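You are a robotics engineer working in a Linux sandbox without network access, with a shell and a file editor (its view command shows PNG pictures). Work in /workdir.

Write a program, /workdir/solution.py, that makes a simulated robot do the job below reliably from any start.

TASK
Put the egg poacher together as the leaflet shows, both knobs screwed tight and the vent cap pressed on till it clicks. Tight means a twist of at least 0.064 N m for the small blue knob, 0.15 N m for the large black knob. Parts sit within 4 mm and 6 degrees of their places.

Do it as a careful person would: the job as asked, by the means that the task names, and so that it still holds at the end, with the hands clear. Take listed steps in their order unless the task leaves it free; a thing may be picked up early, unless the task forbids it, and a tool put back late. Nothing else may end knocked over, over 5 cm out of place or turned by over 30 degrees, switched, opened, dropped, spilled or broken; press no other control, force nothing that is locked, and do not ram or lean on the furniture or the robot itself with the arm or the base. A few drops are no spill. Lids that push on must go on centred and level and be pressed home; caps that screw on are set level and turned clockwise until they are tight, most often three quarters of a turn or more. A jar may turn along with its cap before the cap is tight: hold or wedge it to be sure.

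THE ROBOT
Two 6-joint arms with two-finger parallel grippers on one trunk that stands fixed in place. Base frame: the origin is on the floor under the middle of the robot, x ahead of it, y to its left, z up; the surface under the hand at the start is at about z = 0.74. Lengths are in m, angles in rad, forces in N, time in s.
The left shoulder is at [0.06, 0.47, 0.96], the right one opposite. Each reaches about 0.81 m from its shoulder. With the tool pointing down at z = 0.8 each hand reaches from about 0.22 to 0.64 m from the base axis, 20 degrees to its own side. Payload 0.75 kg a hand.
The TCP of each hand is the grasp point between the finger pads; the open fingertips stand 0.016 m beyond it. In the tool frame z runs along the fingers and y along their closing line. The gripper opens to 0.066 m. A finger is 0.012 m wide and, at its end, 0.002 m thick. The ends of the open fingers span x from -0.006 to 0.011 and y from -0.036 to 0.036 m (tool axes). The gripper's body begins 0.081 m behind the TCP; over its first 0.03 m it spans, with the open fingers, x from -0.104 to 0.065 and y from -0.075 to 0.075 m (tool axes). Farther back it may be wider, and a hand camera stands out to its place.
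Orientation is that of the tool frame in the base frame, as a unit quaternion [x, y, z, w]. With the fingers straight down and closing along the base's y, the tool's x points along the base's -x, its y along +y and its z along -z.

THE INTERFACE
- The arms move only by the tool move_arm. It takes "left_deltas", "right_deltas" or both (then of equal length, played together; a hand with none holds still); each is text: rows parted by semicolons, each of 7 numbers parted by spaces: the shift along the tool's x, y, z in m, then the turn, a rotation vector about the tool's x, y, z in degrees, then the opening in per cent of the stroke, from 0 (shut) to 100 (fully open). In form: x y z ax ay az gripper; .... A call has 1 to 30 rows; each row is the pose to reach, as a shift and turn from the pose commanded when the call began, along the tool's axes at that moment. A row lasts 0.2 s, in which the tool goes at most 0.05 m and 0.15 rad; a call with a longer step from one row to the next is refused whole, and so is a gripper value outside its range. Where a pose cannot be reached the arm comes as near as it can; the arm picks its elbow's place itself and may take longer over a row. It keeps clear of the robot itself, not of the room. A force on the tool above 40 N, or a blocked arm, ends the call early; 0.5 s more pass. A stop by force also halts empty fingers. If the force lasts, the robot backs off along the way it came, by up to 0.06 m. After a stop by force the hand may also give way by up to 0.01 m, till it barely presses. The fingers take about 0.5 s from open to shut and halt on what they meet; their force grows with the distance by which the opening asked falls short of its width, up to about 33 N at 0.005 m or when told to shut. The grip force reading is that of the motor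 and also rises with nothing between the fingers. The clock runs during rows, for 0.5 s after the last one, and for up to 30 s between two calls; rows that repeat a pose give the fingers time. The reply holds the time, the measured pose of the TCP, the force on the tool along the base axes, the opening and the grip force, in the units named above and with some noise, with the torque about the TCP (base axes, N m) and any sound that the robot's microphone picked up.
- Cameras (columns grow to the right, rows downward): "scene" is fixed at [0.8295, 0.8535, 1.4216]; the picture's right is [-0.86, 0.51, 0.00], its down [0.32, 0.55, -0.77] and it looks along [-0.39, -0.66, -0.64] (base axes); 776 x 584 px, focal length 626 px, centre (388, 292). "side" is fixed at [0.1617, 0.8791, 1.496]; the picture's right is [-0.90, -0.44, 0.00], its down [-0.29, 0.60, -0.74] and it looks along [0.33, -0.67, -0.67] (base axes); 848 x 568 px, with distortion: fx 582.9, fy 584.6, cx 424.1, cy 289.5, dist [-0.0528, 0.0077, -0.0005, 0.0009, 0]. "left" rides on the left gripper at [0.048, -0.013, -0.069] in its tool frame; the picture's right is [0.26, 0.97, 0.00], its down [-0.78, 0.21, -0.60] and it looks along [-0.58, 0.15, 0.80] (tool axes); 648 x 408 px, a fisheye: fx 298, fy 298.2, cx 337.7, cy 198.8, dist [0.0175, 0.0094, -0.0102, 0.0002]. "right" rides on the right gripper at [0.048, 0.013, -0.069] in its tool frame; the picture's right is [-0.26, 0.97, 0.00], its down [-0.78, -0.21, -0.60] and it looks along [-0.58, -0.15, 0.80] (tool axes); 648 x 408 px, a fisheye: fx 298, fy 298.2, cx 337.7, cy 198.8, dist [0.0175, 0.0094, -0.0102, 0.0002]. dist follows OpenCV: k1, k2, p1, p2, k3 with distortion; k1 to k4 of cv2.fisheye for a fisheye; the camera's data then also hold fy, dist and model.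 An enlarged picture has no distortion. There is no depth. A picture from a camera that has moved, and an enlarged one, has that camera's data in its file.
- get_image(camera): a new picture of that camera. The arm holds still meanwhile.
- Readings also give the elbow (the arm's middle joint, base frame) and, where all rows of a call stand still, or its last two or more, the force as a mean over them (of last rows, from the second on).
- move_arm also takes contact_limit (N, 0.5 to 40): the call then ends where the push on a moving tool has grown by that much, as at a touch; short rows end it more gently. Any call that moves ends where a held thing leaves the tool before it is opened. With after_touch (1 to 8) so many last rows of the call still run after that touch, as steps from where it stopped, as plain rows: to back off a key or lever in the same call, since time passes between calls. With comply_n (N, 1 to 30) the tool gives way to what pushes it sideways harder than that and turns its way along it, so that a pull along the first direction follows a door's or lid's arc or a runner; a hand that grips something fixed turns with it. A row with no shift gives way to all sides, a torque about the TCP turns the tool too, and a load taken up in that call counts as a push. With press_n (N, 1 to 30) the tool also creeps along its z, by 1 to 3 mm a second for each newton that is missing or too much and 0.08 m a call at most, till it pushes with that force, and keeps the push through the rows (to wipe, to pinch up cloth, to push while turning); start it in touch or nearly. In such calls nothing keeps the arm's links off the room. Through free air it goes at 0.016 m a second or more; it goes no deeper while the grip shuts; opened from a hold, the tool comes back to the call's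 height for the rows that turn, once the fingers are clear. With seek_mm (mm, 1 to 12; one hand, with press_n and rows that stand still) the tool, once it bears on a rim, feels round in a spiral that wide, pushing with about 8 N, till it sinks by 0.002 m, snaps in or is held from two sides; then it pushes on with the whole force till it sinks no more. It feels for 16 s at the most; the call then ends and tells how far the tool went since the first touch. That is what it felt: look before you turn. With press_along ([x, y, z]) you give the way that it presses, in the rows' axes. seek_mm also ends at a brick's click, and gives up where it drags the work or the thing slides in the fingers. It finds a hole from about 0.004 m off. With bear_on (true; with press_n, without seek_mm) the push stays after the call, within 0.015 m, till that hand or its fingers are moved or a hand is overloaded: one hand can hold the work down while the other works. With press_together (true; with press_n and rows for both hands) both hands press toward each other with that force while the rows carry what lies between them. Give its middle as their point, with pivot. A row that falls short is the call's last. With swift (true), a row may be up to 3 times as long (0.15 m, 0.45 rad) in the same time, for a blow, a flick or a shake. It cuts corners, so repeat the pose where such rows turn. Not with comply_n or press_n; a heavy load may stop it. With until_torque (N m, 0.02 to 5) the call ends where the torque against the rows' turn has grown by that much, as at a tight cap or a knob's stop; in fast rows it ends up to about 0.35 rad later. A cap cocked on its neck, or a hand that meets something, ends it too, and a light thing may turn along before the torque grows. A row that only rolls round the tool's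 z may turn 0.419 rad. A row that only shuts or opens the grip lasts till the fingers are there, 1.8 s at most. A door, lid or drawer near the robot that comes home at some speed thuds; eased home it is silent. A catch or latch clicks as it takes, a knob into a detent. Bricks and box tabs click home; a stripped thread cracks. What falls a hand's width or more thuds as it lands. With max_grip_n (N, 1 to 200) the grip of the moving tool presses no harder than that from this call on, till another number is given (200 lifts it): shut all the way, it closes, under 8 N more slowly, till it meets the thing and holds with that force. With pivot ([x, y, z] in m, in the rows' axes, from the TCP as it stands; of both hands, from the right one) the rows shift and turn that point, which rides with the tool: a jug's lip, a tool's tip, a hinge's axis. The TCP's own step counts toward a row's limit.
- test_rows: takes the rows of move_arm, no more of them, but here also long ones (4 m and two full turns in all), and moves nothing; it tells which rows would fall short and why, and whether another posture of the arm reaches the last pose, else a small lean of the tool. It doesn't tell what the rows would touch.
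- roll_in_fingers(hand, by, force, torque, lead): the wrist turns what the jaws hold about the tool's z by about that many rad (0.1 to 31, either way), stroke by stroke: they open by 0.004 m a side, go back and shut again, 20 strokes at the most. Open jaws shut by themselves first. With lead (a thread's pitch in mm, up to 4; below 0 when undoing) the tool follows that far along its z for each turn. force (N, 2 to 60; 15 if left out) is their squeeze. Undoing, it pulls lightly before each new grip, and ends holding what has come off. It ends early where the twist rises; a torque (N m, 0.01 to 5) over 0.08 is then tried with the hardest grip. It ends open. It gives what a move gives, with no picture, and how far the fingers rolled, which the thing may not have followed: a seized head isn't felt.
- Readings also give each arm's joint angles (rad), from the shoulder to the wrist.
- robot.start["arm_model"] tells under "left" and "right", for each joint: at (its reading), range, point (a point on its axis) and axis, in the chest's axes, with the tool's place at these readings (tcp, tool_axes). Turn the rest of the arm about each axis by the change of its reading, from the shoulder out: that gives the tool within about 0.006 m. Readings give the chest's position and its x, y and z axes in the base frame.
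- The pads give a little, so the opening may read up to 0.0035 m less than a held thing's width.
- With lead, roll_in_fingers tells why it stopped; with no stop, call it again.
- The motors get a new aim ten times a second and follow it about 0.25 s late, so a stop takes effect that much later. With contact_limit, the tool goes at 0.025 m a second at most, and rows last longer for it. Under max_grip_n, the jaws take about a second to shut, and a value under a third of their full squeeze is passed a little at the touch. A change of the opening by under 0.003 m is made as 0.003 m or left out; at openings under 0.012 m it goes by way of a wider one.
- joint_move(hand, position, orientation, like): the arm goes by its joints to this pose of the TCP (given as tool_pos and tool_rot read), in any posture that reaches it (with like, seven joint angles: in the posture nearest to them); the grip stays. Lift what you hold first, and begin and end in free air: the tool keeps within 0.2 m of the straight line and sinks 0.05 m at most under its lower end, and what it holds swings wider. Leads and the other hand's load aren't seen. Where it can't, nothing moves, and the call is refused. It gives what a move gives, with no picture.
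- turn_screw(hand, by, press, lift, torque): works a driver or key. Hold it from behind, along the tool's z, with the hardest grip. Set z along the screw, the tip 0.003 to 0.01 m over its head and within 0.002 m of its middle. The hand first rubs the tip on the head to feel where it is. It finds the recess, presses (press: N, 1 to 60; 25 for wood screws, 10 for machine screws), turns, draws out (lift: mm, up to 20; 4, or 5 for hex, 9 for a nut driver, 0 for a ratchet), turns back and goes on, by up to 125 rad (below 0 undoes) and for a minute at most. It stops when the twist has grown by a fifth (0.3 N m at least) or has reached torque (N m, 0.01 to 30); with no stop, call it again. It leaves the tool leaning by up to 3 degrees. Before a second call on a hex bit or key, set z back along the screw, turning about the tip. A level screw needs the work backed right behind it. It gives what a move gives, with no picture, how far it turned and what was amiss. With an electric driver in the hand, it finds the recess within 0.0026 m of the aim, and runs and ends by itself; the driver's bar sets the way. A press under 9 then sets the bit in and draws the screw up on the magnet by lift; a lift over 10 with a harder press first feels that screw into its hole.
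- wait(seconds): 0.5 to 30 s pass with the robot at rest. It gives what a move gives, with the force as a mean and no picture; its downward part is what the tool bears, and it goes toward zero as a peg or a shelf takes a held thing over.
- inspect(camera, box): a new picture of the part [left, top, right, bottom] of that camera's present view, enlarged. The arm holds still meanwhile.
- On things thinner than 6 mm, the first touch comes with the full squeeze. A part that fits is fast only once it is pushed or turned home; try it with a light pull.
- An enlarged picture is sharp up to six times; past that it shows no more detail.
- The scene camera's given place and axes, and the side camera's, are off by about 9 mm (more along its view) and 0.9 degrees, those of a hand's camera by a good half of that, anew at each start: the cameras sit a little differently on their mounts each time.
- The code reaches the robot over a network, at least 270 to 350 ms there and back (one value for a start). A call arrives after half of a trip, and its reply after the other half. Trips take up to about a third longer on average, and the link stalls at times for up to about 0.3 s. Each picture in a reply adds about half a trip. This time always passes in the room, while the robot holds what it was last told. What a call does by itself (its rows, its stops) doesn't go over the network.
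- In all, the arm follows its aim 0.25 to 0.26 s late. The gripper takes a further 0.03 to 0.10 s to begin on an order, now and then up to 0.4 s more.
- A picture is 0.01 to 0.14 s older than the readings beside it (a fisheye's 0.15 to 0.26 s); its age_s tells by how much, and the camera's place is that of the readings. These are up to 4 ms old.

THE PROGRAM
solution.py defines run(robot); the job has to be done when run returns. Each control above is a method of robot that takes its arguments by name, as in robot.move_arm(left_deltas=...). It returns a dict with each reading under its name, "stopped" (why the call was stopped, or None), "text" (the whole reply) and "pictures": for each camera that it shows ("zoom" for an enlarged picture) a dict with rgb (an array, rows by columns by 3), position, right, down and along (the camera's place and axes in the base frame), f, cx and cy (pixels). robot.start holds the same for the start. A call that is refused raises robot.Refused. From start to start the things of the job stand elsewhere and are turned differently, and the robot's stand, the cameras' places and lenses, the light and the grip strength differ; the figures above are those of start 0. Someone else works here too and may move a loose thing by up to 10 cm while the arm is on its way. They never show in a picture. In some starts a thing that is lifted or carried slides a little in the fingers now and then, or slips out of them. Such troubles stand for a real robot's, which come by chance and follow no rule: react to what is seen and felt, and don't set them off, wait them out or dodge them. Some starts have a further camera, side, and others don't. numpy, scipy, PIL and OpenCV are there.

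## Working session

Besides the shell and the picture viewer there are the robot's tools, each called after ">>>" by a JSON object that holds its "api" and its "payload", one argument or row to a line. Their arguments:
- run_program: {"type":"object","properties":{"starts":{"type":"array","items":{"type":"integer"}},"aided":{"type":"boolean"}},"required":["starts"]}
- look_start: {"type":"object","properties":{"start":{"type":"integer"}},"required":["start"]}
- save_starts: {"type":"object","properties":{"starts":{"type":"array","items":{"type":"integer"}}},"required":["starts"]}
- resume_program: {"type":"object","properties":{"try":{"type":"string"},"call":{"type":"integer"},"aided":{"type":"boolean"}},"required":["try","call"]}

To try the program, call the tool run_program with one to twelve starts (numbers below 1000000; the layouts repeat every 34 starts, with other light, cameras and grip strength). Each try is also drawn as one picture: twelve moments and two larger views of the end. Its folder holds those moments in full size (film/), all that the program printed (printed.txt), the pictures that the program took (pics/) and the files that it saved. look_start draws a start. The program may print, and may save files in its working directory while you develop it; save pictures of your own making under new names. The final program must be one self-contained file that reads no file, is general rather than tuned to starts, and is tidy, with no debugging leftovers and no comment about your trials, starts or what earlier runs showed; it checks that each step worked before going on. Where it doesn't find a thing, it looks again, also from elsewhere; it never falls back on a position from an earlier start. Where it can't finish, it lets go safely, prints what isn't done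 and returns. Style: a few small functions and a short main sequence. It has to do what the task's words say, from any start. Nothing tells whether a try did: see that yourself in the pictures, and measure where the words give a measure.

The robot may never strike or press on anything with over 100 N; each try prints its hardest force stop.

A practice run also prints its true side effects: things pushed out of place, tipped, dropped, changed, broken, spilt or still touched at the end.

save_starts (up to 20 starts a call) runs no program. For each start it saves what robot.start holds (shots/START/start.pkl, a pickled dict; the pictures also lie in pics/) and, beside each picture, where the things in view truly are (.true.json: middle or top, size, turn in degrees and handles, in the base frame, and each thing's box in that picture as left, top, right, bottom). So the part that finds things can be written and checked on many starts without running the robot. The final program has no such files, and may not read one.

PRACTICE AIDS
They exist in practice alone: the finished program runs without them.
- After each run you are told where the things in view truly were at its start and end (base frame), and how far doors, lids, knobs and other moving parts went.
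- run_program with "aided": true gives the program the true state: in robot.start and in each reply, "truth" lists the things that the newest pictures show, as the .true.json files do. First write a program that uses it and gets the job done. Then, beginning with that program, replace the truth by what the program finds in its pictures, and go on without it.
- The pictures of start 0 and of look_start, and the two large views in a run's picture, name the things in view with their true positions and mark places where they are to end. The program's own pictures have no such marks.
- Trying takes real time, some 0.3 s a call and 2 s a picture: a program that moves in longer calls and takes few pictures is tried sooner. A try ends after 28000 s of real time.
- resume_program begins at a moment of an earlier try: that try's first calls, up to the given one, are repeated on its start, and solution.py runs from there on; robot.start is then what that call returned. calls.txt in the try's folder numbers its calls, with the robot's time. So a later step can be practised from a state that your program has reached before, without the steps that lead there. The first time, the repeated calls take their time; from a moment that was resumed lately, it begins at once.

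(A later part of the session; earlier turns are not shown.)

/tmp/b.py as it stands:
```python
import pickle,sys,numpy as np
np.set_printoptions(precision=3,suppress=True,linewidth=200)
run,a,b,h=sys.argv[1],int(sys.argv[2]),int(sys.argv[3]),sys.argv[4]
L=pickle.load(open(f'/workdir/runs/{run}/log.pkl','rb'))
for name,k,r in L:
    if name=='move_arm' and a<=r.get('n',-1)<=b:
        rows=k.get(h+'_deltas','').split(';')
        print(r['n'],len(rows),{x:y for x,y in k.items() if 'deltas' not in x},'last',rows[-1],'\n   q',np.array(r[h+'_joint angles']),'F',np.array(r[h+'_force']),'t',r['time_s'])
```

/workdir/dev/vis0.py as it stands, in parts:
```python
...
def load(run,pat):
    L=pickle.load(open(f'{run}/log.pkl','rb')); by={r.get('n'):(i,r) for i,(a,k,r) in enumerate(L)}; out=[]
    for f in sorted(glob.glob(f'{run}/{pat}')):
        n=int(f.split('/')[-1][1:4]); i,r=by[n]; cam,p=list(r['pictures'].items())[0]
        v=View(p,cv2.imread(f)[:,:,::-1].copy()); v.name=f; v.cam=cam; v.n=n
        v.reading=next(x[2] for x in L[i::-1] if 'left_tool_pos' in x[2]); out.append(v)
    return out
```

```bash
cd /workdir; python3 /tmp/b.py 019_start2 83 92 right | cut -c1-170; python3 /tmp/b.py 019_start2 123 125 right | cut -c1-170;  python3 - <<'EOF'
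import pickle,numpy as np
np.set_printoptions(precision=1,suppress=True,linewidth=200)
for r,n in((2,'dragged'),(2,'lid2'),(2,'collar3'),(2,'black4'),(13,'dragged'),(21,'lid2')):
    s=pickle.load(open(f'runs/019_start{r}/state_{n}.pkl','rb')); a=s['arms'][1]; print(r,n,'sag',a['sag']*1000,'lag',(a['command']-a['q'])*1000)
EOF
```

```text
83 4 {} last 0.00238 0.00416 0.02860 -2.31710 0.90288 0.61457 0.00000 
   q [ 1.093  0.883  0.     0.798  0.     1.424 -1.211] F [ -6.4 -11.2  -4.2] t 151.6
84 4 {} last 0.00177 0.00464 0.00303 -1.46486 0.53962 -0.66626 0.00000 
   q [ 1.093  0.883  0.     0.805  0.     1.433 -1.218] F [ 1.4  1.1 -1. ] t 153.2
85 4 {} last -0.00015 0.00017 0.00692 0.23477 -0.08426 0.00870 0.00000 
   q [ 1.093  0.885  0.     0.819  0.     1.422 -1.218] F [-0.4 -0.3 -0.1] t 154.8
86 4 {} last 0.00013 0.00006 0.00498 -0.28517 0.10390 0.03077 0.00000 
   q [ 1.091  0.887  0.     0.833  0.     1.403 -1.218] F [ 1.3  3.8 -0.5] t 156.4
87 4 {} last -0.00297 -0.00258 -0.00268 1.04267 -0.38306 -0.17910 0.00000 
   q [ 1.091  0.888  0.     0.831  0.     1.4   -1.222] F [ -5.3 -10.9  -2.8] t 158.0
88 2 {} last 0.00374 0.00422 0.00779 -1.41162 0.60633 0.01777 0.00000 
   q [ 1.091  0.888  0.     0.831  0.     1.4   -1.222] F [-1.1 -3.9  3. ] t 159.3
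89 30 {} last 0.00080 -0.00114 -0.00001 0.21641 -0.07700 0.11441 0.00000 
   q [ 1.091  0.887  0.     0.836 -0.002  1.405 -1.223] F [ -7.4 -11.8   2.2] t 166.1
90 2 {} last 0.00000 0.00315 0.00051 -0.65285 0.34257 -0.21833 0.00000 
   q [ 1.091  0.887  0.     0.838 -0.002  1.407 -1.223] F [-1.5 -1.9  4.8] t 167.3
91 2 {} last -0.00130 -0.00372 -0.01981 1.92816 -0.68792 0.00130 0.00000 
   q [ 1.093  0.887  0.     0.836 -0.002  1.41  -1.222] F [ 5.7 14.2  2.2] t 168.5
92 1 {} last 0.00000 0.00000 0.00000 0.00000 0.00000 0.00000 59.84848 
   q [ 1.093  0.885  0.     0.836 -0.005  1.41  -1.222] F [ 5.1  9.  -1.2] t 169.7
123 4 {} last 0.00023 -0.00000 0.00499 0.00036 0.00008 0.00844 0.00000 
   q [ 1.089  0.867  0.     0.866 -0.005  1.365  0.033] F [-0.8 -0.5  1.5] t 221.6
124 4 {} last -0.00532 0.00251 -0.02470 -0.10242 -2.67985 -0.23403 0.00000 
   q [ 1.089  0.867  0.     0.869 -0.002  1.36   0.033] F [ 2.2  3.5 -2.2] t 223.2
125 2 {} last 0.00028 -0.00142 0.00759 -0.07723 0.98651 0.58872 0.00000 
   q [ 1.089  0.866  0.     0.86  -0.002  1.37   0.038] F [-6.  -9.9 -3.1] t 224.5
2 dragged sag [ -2.4 -15.6  -0.8   7.7  -1.9  -2.2] lag [ -3.7 -38.5  -2.9   5.9  -1.3   0.7]
2 lid2 sag [ -0.4 -25.1  23.9   3.7 -17.4   0.2] lag [-1.1  8.  -1.9  5.8 -6.5 -3.2]
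2 collar3 sag [ -0.4 -16.6   7.2   6.9  -7.1   4.5] lag [-2.8  4.7  4.1  6.  -6.1 -0.8]
2 black4 sag [  1.6 -13.   -3.2   1.    2.6   1.8] lag [  3.6  10.3 -10.2   3.5   6.6  -0.7]
13 dragged sag [  8.6 -11.    1.5 -17.3   2.    6.4] lag [ 10.6 -22.3   8.5 -19.8  -2.    3.9]
21 lid2 sag [ -2.9 -35.2  30.6  10.4 -17.8  -0.8] lag [  1.5 -15.6  32.8   5.8 -19.2  -0.5]
```

```bash
cd /workdir; ls; wc -l src/*; ls runs | tail -20
```

```text
dev
pics
runs
shots
solution.py
src
start0
  134 src/a_head.py
  299 src/b_vision.py
  310 src/c_arm.py
  242 src/d_bench.py
  216 src/e_handling.py
  331 src/f_task.py
   18 src/g_run.py
 1550 total
018_start10
018_start13
018_start16
018_start2
018_start21
018_start23
018_start27
018_start30
018_start32
018_start5
019_start0
019_start1
019_start10
019_start13
019_start16
019_start2
019_start21
019_start23
019_start32
019_start5
```

```bash
cd /workdir; cat src/a_head.py src/b_vision.py
```

```text
"""Assemble the egg poacher as its leaflet shows.

The pan is drawn to where both hands can work upright. Every part is found and
steered by the hand cameras, which calibrate the arms on the large round parts.
Lengths are in m, except in the part tables, which are in mm.
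"""
from dataclasses import dataclass

import cv2
import numpy as np
from scipy.ndimage import gaussian_filter1d, maximum_filter1d
from scipy.spatial.transform import Rotation

MM, DEG = 0.001, np.pi / 180
TABLE = 0.74
AREA = np.array([[0.17, -0.85], [0.83, 0.85]])
UP = np.array([0.0, 0.0, 1.0])
DOWN = np.diag([-1.0, 1.0, -1.0])
STROKE = 0.066

METAL, DARK, BLACK, PALE = (1.6, 0, -1.0), (-0.33, -0.33, -0.33), (0.6, -0.3, -1.2), (0.1, 0.3, 0.7)
YELLOW, RED, BLUE, BOSS = (0.6, 0.2, -0.8), (0.9, -0.5, -0.4), (-1.3, 0, 1.3), (2, -2, 0)


@dataclass(frozen=True, eq=False)
class Part:
    """A round part: rings of (radius, height), a colour contrast that marks it, and details.

    Holes and discs are (x, y, radius, low, high, colour).
    """
    name: str
    rings: tuple
    colour: tuple
    height: float
    count: int = 1
    holes: tuple = ()
    discs: tuple = ()
    period: float = 0

    @property
    def radius(self):
        return max(r for r, _ in self.rings) * MM

    @property
    def waist(self):
        return np.mean([z for r, z in self.rings if r * MM == self.radius]) * MM


CUP_HOLES = tuple((56 * np.cos(a), 56 * np.sin(a), 32, 0, 2.5, METAL) for a in np.arange(45, 360, 90) * DEG)
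LID_BOSSES = ((0, 0, 7, 54, 54, BOSS), (56, 0, 10, 48.5, 48.5, BOSS))
PAN = Part("pan", ((104, 62),), METAL, 62, period=360 * DEG)
CARRIER = Part("carrier", ((98, 1), (98, 2.5)), METAL, 22.5, holes=CUP_HOLES, period=90 * DEG)
LID = Part("lid", ((104, 10.5),), METAL, 62, discs=LID_BOSSES, period=360 * DEG)
CUP = Part("cup", ((17, 0), (25, 8), (35, 26), (35, 29)), YELLOW, 49, count=4,
           holes=((0, 0, 28.4, 29, 29, PALE),), period=360 * DEG)
COLLAR = Part("collar", ((25, 0), (25, 7.3), (24.3, 8)), BLACK, 8)
BLUE_KNOB = Part("blue knob", ((8.5, 0), (11.2, 7), (11.2, 18.7), (9.4, 21)), BLUE, 21)
BLACK_KNOB = Part("black knob", ((11, 0), (17.1, 14), (17.1, 26.5), (14.9, 29)), BLACK, 29)
CAP = Part("vent cap", ((8.6, 0.3), (8.6, 14.3), (6.4, 16.7)), RED, 17)
LARGE = (PAN, CARRIER, LID)
SMALL = (CUP, COLLAR, BLUE_KNOB, BLACK_KNOB, CAP)


class Failure(Exception):
    """A step that could not be done."""


# ---------------------------------------------------------------- geometry

def rot(vector):
    return cv2.Rodrigues(np.asarray(vector, float))[0]


def rotvec(matrix):
    return Rotation.from_matrix(matrix).as_rotvec()


def frame(position, axes=np.eye(3)):
    pose = np.eye(4)
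    pose[:3, :3], pose[:3, 3] = axes, position
    return pose


def upright(xy, z, yaw=0.0):
    return frame([xy[0], xy[1], z], rot(yaw * UP))


def lifted(pose, height):
    return frame(pose[:3, 3] + height * UP, pose[:3, :3])


def backed(pose, distance):
    return pose @ frame(-distance * UP)


def inverse(pose):
    return frame(-pose[:3, :3].T @ pose[:3, 3], pose[:3, :3].T)


def apply(pose, points):
    return points @ pose[:3, :3].T + pose[:3, 3]


def nudged(pose, twist):
    return frame(pose[:3, 3] + twist[:3], rot(twist[3:]) @ pose[:3, :3])


def twist_between(pose, goal):
    return np.r_[goal[:3, 3] - pose[:3, 3], rotvec(goal[:3, :3] @ pose[:3, :3].T)]


def shift_matrix(lever):
    """Maps a twist to the same motion about a point that lies `lever` away."""
    matrix = np.eye(6)
    matrix[:3, 3:] = np.cross(lever, np.eye(3))
    return matrix


def heading(angle):
    return np.stack([np.cos(angle), np.sin(angle), 0 * angle], -1)


def bearing(vector):
    return np.arctan2(vector[1], vector[0])


def wrap(angle, period=2 * np.pi):
    return (angle + period / 2) % period - period / 2


def norm(vector):
    return np.linalg.norm(vector, axis=-1)


# ---------------------------------------------------------------- vision

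YAWS = np.arange(0, 360, 3) * DEG


class View:
    """A hand-camera picture with its colours scaled so that the table is white."""

    def __init__(self, picture, white):
        self.lens = picture
        self.rgb = cv2.GaussianBlur(picture["rgb"].astype(np.float32), (0, 0), 0.8) / white
        self.free = (cv2.blur(picture["rgb"], (5, 5)).max(2) > 8).astype(np.uint8)
        self.free = cv2.erode(self.free, np.ones((7, 7)), borderValue=0)
        self.camera = np.eye(4)
        self.spread = np.zeros((6, 6))

    def pixels(self, points):
        lens, ray = self.lens, apply(inverse(self.camera), points)
        off_axis = np.hypot(ray[..., 0], ray[..., 1]) + 1e-12
        angle = np.minimum(np.arctan2(off_axis, ray[..., 2]), 1.5)
        scale = angle * np.polyval([*lens["dist"][::-1], 1], angle ** 2) / off_axis
        return ray[..., :2] * scale[..., None] * [lens["f"], lens["fy"]] + [lens["cx"] - 0.5, lens["cy"] - 0.5]

    def sample(self, pixels, image=None):
        image = self.rgb if image is None else image
        return cv2.remap(image, pixels.astype(np.float32), None, cv2.INTER_LINEAR)

    def colours(self, points):
        """The colours at a table of points, and which of them show."""
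        pixels = self.pixels(points)
        return self.sample(pixels), self.sample(pixels, self.free)

    def hide_part(self, part, pose):
        around = heading(np.arange(0, 360, 15) * DEG)
        rings = (*part.rings, (part.rings[-1][0], part.height))
        self.hide(apply(pose, np.vstack([r * around + z * UP for r, z in rings]) * MM))

    def hide(self, points, margin=5):
        """Ignore the part of the picture that the hull of these points covers."""
        hull = cv2.convexHull(self.pixels(points).round().astype(np.int32))
        cv2.fillConvexPoly(self.free, hull, 0)
        cv2.polylines(self.free, [hull], True, 0, 2 * margin)


def circle_edges(rings, colour, eye, count, centre=(0, 0), hole=False):
    """Points, tangents and colours of the silhouette of stacked rings; the part lies to their left."""
    rings, centre = np.array(rings) * MM, np.r_[centre, 0] * MM
    out = heading(np.linspace(0, 2 * np.pi, count, endpoint=False))
    scale = eye[2] / (eye[2] - rings[:, 1])
    support = (rings[:, 0] + (out @ (centre - eye))[:, None]) * scale
    ring = rings[support.argmin(1) if hole else support.argmax(1)]
    points = centre + out * ring[:, :1] + UP * ring[:, 1:]
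    return points, np.cross(UP, out) * (-1 if hole else 1), np.tile(colour, (count, 1))


def outline(part, view, pose, rings=True, details=True):
    """A part's edges as this view sees them, in the part's frame."""
    eye = apply(inverse(pose), view.camera[:3, 3])
    colour = DARK if part.colour is BLACK and pose[2, 3] > TABLE + 0.04 else part.colour
    edges = [circle_edges(part.rings, colour, eye, 120 if part in LARGE else 48)] * rings
    for x, y, r, low, high, colour in (part.holes + part.discs) * details:
        edges.append(circle_edges(((r, low), (r, high)), colour, eye, 28, (x, y), bool(part.holes)))
    return [np.vstack(column) for column in zip(*edges)]


def edge_profiles(view, edges, pose, reach):
    """Contrast across each edge point at offsets up to `reach` px, and the offsets' Jacobian."""
    points, tangents = apply(pose, edges[0]), edges[1] @ pose[:3, :3].T
    at = view.pixels(points)
    along = view.pixels(points + 1e-5 * tangents) - at
    along /= norm(along)[:, None] + 1e-12
    normal = along[:, ::-1] * [-1, 1]
    slope = np.stack([((view.pixels(points + 1e-5 * axis) - at) * normal).sum(1) for axis in np.eye(3)], 1) / 1e-5
    jacobian = np.hstack([slope, np.cross(points - pose[:3, 3], slope)])
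    line = at[:, None] + np.arange(-reach - 1.5, reach + 1.6, 0.5)[:, None] * normal[:, None]
    rgb = np.mean([view.sample(line + side * along[:, None]) for side in (-1.5, 0, 1.5)], 0)
    contrast = ((rgb[:, :-6] - rgb[:, 6:]) * edges[2][:, None]).sum(2)
    free = view.sample(line, view.free)[:, 3:-3] > 0
    return contrast * free, jacobian, free[:, 2 * reach]


def search_twist(contrast, jacobian, start, spread, rng):
    """The twist within the prior that puts the most edge points on a contrast."""
    reach = contrast.shape[1] // 2
    evidence = np.clip(contrast / 0.2, 0, 1)
    weight, rows = np.linalg.inv(spread), np.arange(len(jacobian))
    scatter = np.linalg.inv(weight + jacobian.T @ jacobian / len(rows) * (4 / reach) ** 2)
    best = np.zeros(6)
    for blur in reach * np.array([0.2, 0.14, 0.1, 0.07, 0.05, 0.03, 0.02]):
        table = gaussian_filter1d(maximum_filter1d(evidence, int(blur) + 1), blur / 2 + 0.5)
        table[:, [0, -1]] = 0
        trials = best + rng.standard_normal((600, 6)) @ np.linalg.cholesky(scatter).T
        column = np.clip(np.rint(2 * trials @ jacobian.T) + reach, 0, 2 * reach).astype(int)
        score = table[rows, column].sum(1) - ((trials + start) @ weight * (trials + start)).sum(1) / 2
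        elite = trials[np.argsort(score)[-20:]]
        best, scatter = elite[-8:].mean(0), np.cov(elite.T) + 0.15 * scatter
    return best


@dataclass
class Fit:
    """Where a part was seen, how surely, and the share of its outline that showed and matched."""
    pose: np.ndarray
    spread: np.ndarray
    shown: float
    match: float
    distance: float

    @property
    def xy(self):
        return self.pose[:2, 3]

    @property
    def yaw(self):
        return bearing(self.pose[:, 0])

    @property
    def quality(self):
        return self.match ** 2 * self.shown * 0.25 / max(self.distance, 0.25)


def fit_edges(view, model, guess, spread, reach):
    """Fit model(pose) -> edges to the picture, from a guess with this covariance."""
    pose, rng = guess, np.random.default_rng(0)
    while reach > 3:
        contrast, jacobian, _ = edge_profiles(view, model(pose), pose, reach)
        pose = nudged(pose, search_twist(contrast, jacobian, twist_between(guess, pose), spread, rng))
        reach //= 3
    weight, offsets = np.linalg.inv(spread), np.arange(-3, 3.1, 0.5)
    for softness in (1.5, 1.0, 0.7, 0.6):
        contrast, jacobian, shown = edge_profiles(view, model(pose), pose, 3)
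        peak = contrast[:, 1:-1].argmax(1) + 1
        before, top, after = (contrast[np.arange(len(peak)), peak + k] for k in (-1, 0, 1))
        miss = offsets[peak] + (after - before) / (4 * (2 * top - before - after) + 1e-9)
        found = (top > 0.05) & (top >= after) & (top >= before) & (before * after > 0)
        miss = np.where(found, miss, 0)
        trust = found * np.clip(top / 0.15, 0, 1) / (1 + (miss / softness) ** 2) ** 2
        normal = jacobian.T * trust @ jacobian + weight
        pull = jacobian.T @ (trust * miss) - weight @ twist_between(guess, pose)
        pose = nudged(pose, np.linalg.solve(normal, pull))
    match = (trust * shown).sum() / (shown.sum() + 1e-9)
    return Fit(pose, np.linalg.inv(normal), shown.mean(), match, norm(pose[:3, 3] - view.camera[:3, 3]))


def fit_part(view, part, guess, slack, details=True):
    """Fit a part that stands level within about `slack` of the guess."""
    shift = shift_matrix(guess[:3, 3] - view.camera[:3, 3])
    spread = shift @ view.spread @ shift.T + np.diag([slack, slack, MM, 0.004, 0.004, 0.1]) ** 2
    blur = 2.5 * np.sqrt(slack ** 2 + spread[2, 2] / 2) * view.lens["f"] / norm(guess[:3, 3] - view.camera[:3, 3])
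    return fit_edges(view, lambda pose: outline(part, view, pose, True, details), guess, spread, int(np.clip(blur, 4, 30)))


def likeness(part, rgb):
    """How much each colour looks like the part (0 to 1)."""
    red, green, blue = np.moveaxis(np.log(rgb + 0.03), -1, 0)
    warmth, tint, light = red - blue, green - (red + blue) / 2, rgb.mean(-1)
    metal = ((warmth + 0.02) / 0.08, (0.02 - tint) / 0.015)
    black = ((0.85 - light) / 0.3 + np.maximum(warmth, 0) / 0.2, (0.8 - abs(warmth)) / 0.3)
    tests = {
        PAN: metal, CARRIER: metal, COLLAR: black, BLACK_KNOB: black,
        CUP: ((green - blue) / 0.5, (warmth - 0.3) / 0.5),
        CAP: ((red - green - 0.1) / 0.5, -tint / 0.15),
        BLUE_KNOB: ((-warmth - 0.2) / 0.25, (light - 0.15) / 0.1),
        LID: (tint / 0.02, (0.4 - abs(warmth)) / 0.1)}
    return np.clip(np.minimum(*tests[part]), 0, 1)


def candidates(view, part, box, height):
    """Places in the box that a ring of the part's contrast surrounds."""
    cell = min(part.radius / 4, 4 * MM)
    span = int(1.5 * part.radius / cell)
    axes = [np.arange(low - span * cell, high + (span + 1) * cell, cell) for low, high in box.T]
    grid = np.stack(np.broadcast_arrays(*np.ix_(*axes), height + part.waist), -1)
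    pixels = view.pixels(grid)
    level = view.rgb @ np.float32(METAL) * 4 if part in LARGE else likeness(part, view.rgb)
    slope = np.array(np.gradient(cv2.GaussianBlur(view.sample(pixels, level), (0, 0), 0.8)))
    slope *= cv2.erode(view.sample(pixels, view.free), np.ones((3, 3))) / (np.hypot(*slope) + 0.12)
    offset = np.mgrid[-span:span + 1, -span:span + 1] * cell
    ring = np.exp(-((np.hypot(*offset) - part.radius) / (1.4 * cell)) ** 2)
    score = sum(cv2.filter2D(slope[k], -1, -offset[k] / part.radius * ring / ring.sum()) for k in (0, 1))
    score, grid = score[span:-span, span:-span], grid[span:-span, span:-span]
    peaks = (score == cv2.dilate(score, np.ones((span, span)))) & (score > 0.12) & (norm(grid - view.camera[:3, 3]) < 0.6)
    return grid[peaks][np.argsort(-score[peaks])][:part.count + 2, :2]


def filling(view, part, pose):
    """How well the colours inside the outline suit the part."""
    shares = (0.2, 0.93) if part is CARRIER else (0.5, 0.7)
    points = np.multiply.outer(shares, heading(np.arange(0, 360, 15) * DEG)) * part.radius + UP * part.waist
    rgb, free = view.colours(apply(pose, points))
    return (likeness(part, rgb) * free).sum() / (free.sum() + 1)


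def spun(points):
    """The points at each of the trial yaws."""
    return np.array([points @ rot(-yaw * UP) for yaw in YAWS])


def detail_votes(view, part, origin):
    """For each yaw, how well the part's holes or discs lie on contrasts."""
    points, tangents, colours = outline(part, view, frame(origin), rings=False)
    edges = np.vstack(spun(points)), np.vstack(spun(tangents)), np.tile(colours, (len(YAWS), 1))
    contrast, _, shown = edge_profiles(view, edges, frame(origin), 2)
    evidence = np.where(shown, np.clip(contrast.max(1) / 0.2, 0, 1) - 0.3, 0).reshape(len(YAWS), -1)
    return (evidence - np.median(evidence, 0)).mean(1) * 2


def handle_votes(view, origin):
    """For each yaw, how much the picture shows a dark bar where the pan's handle would be."""
    spots = np.array([[x, y, 40] for y in (-22, 22, -5, 5) for x in range(135, 240, 10)]) * MM
    rgb, free = view.colours(origin + spun(spots))
    beside, bar = np.moveaxis(rgb[..., 2].reshape(len(YAWS), 2, 2, -1), 1, 0)
    ridge = np.minimum((beside / (bar + 0.01) - 1.15) / 0.4, (beside - 0.4) / 0.1).min(1)
    return (np.clip(ridge, -0.2, 1) * free.reshape(len(YAWS), 4, -1).min(1)).mean(1)


def tab_votes(view, origin):
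    """For each yaw, how well the picture suits a cup's tab there: steps at its sides, yellow beyond the flange."""
    eye = view.camera[:3, 3] - origin

    def on_flange(spots):
        local = spun(np.array(spots) * MM)
        return eye + (local - eye) * (eye[2] - 29 * MM) / (eye[2] - local[..., 2:])

    profile = [(31.5, z) for z in range(30, 47, 4)] + [(30.5, 48), (32.5, 48)]
    sides = on_flange([[x, y, z] for y in (-9, 9) for x, z in profile])
    turn = max(norm(eye) / 6.3, 0.048) * UP
    (one, one_free), (other, other_free) = (view.colours(origin + sides @ rot(side * turn)) for side in (-1, 1))
    steps = np.clip(norm(one - other) / (0.075 * norm(one + other) + 0.02), 0, 1) - 0.25
    face = on_flange([[31.5, y, z] for y in np.arange(-7.5, 8, 2.5) for z in (39, 44, 48)])
    rgb, free = view.colours(origin + face)
    yellow = (norm(face[..., :2]) > 36.5 * MM) * (likeness(CUP, rgb) - 0.5)
    return (steps * one_free * other_free).mean(1) + (yellow * free).mean(1)


def yaw_votes(view, part, origin):
    if part in (CARRIER, LID):
        return detail_votes(view, part, origin)
    return tab_votes(view, origin) if part is CUP else handle_votes(view, origin)


def elected(votes):
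    """The yaw that the votes point to."""
    smooth = gaussian_filter1d(votes, 1.5, mode="wrap")
    near = abs(wrap(YAWS - YAWS[smooth.argmax()])) < 20 * DEG
    return bearing(near * np.maximum(smooth - 0.6 * smooth.max(), 0) @ heading(YAWS))


def find(view, part, box=AREA, height=TABLE, bare=True):
    """Well-matching fits of the part standing inside the box, best first. A bare part shows its own colour."""
    fits = []
    for xy in candidates(view, part, box, height):
        if bare and filling(view, part, upright(xy, height)) < 0.3:
            continue
        fit = fit_part(view, part, upright(xy, height), 8 * MM if part in LARGE else 4 * MM, part in SMALL)
        if part in (CARRIER, LID):
            yaw = elected(detail_votes(view, part, fit.pose[:3, 3]))
            fit = fit_part(view, part, upright(fit.xy, height, yaw), 3 * MM)
        fresh = all(norm(fit.xy - other.xy) > part.radius for other in fits)
        if fresh and fit.match > 0.25 and fit.shown > 0.45 and (not bare or filling(view, part, fit.pose) > 0.35):
            fits.append(fit)
    return sorted(fits, key=lambda fit: -fit.match)


def find_large(view):
    """The pan, carrier and lid as far as this view shows them clearly."""
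    found = {}
    fits = [(part, fit) for part in LARGE for fit in find(view, part)[:1] if fit.match > 0.4]
    for part, fit in sorted(fits, key=lambda pair: -pair[1].match):
        if all(norm(fit.xy - other.xy) > 0.16 for other in found.values()):
            found[part] = fit
    return found


def bare_table(view, points):
    """Which of these points show the table's own colour."""
    rgb, free = view.colours(points)
    red, green, blue = np.moveaxis(np.log(rgb + 0.03), -1, 0)
    return (abs(red - blue + 0.04) < 0.15) & (abs(green - (red + blue) / 2) < 0.04) & (green > -0.7) & (free > 0)


def finger_corners(opening, side, length):
    """A finger's cross-section at this distance behind its tip, in the tool frame."""
    tip = np.array([[-1.4, 0, 15.8], [8.4, 0, 15.8], [8.4, 1.9, 15.8], [-1.4, 1.9, 15.8]]) * MM
    taper = np.array([[-0.35, 0.093, -1], [0.2, 0.093, -1], [0.203, 0.425, -1], [-0.2, 0.425, -1]])
    return (tip + length * taper + [0, opening / 2, 0]) * [1, side, 1]


def finger_edges(opening):
    """The fingers' silhouette as the hand camera sees it."""
    points, tangents = [], []
    for side in (-1, 1):
        tip, root = finger_corners(opening, side, 0), finger_corners(opening, side, 0.03)
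        for start, end, count in ((root[0], tip[0], 14), (tip[0], tip[1], 8), (tip[2], root[2], 14)):
            points.append(np.linspace(start, end, count + 4)[2:-2])
            tangents.append(np.tile(side * (start - end) / norm(end - start), (count, 1)))
    return np.vstack(points), np.vstack(tangents), np.tile(DARK, (len(np.vstack(points)), 1))
```

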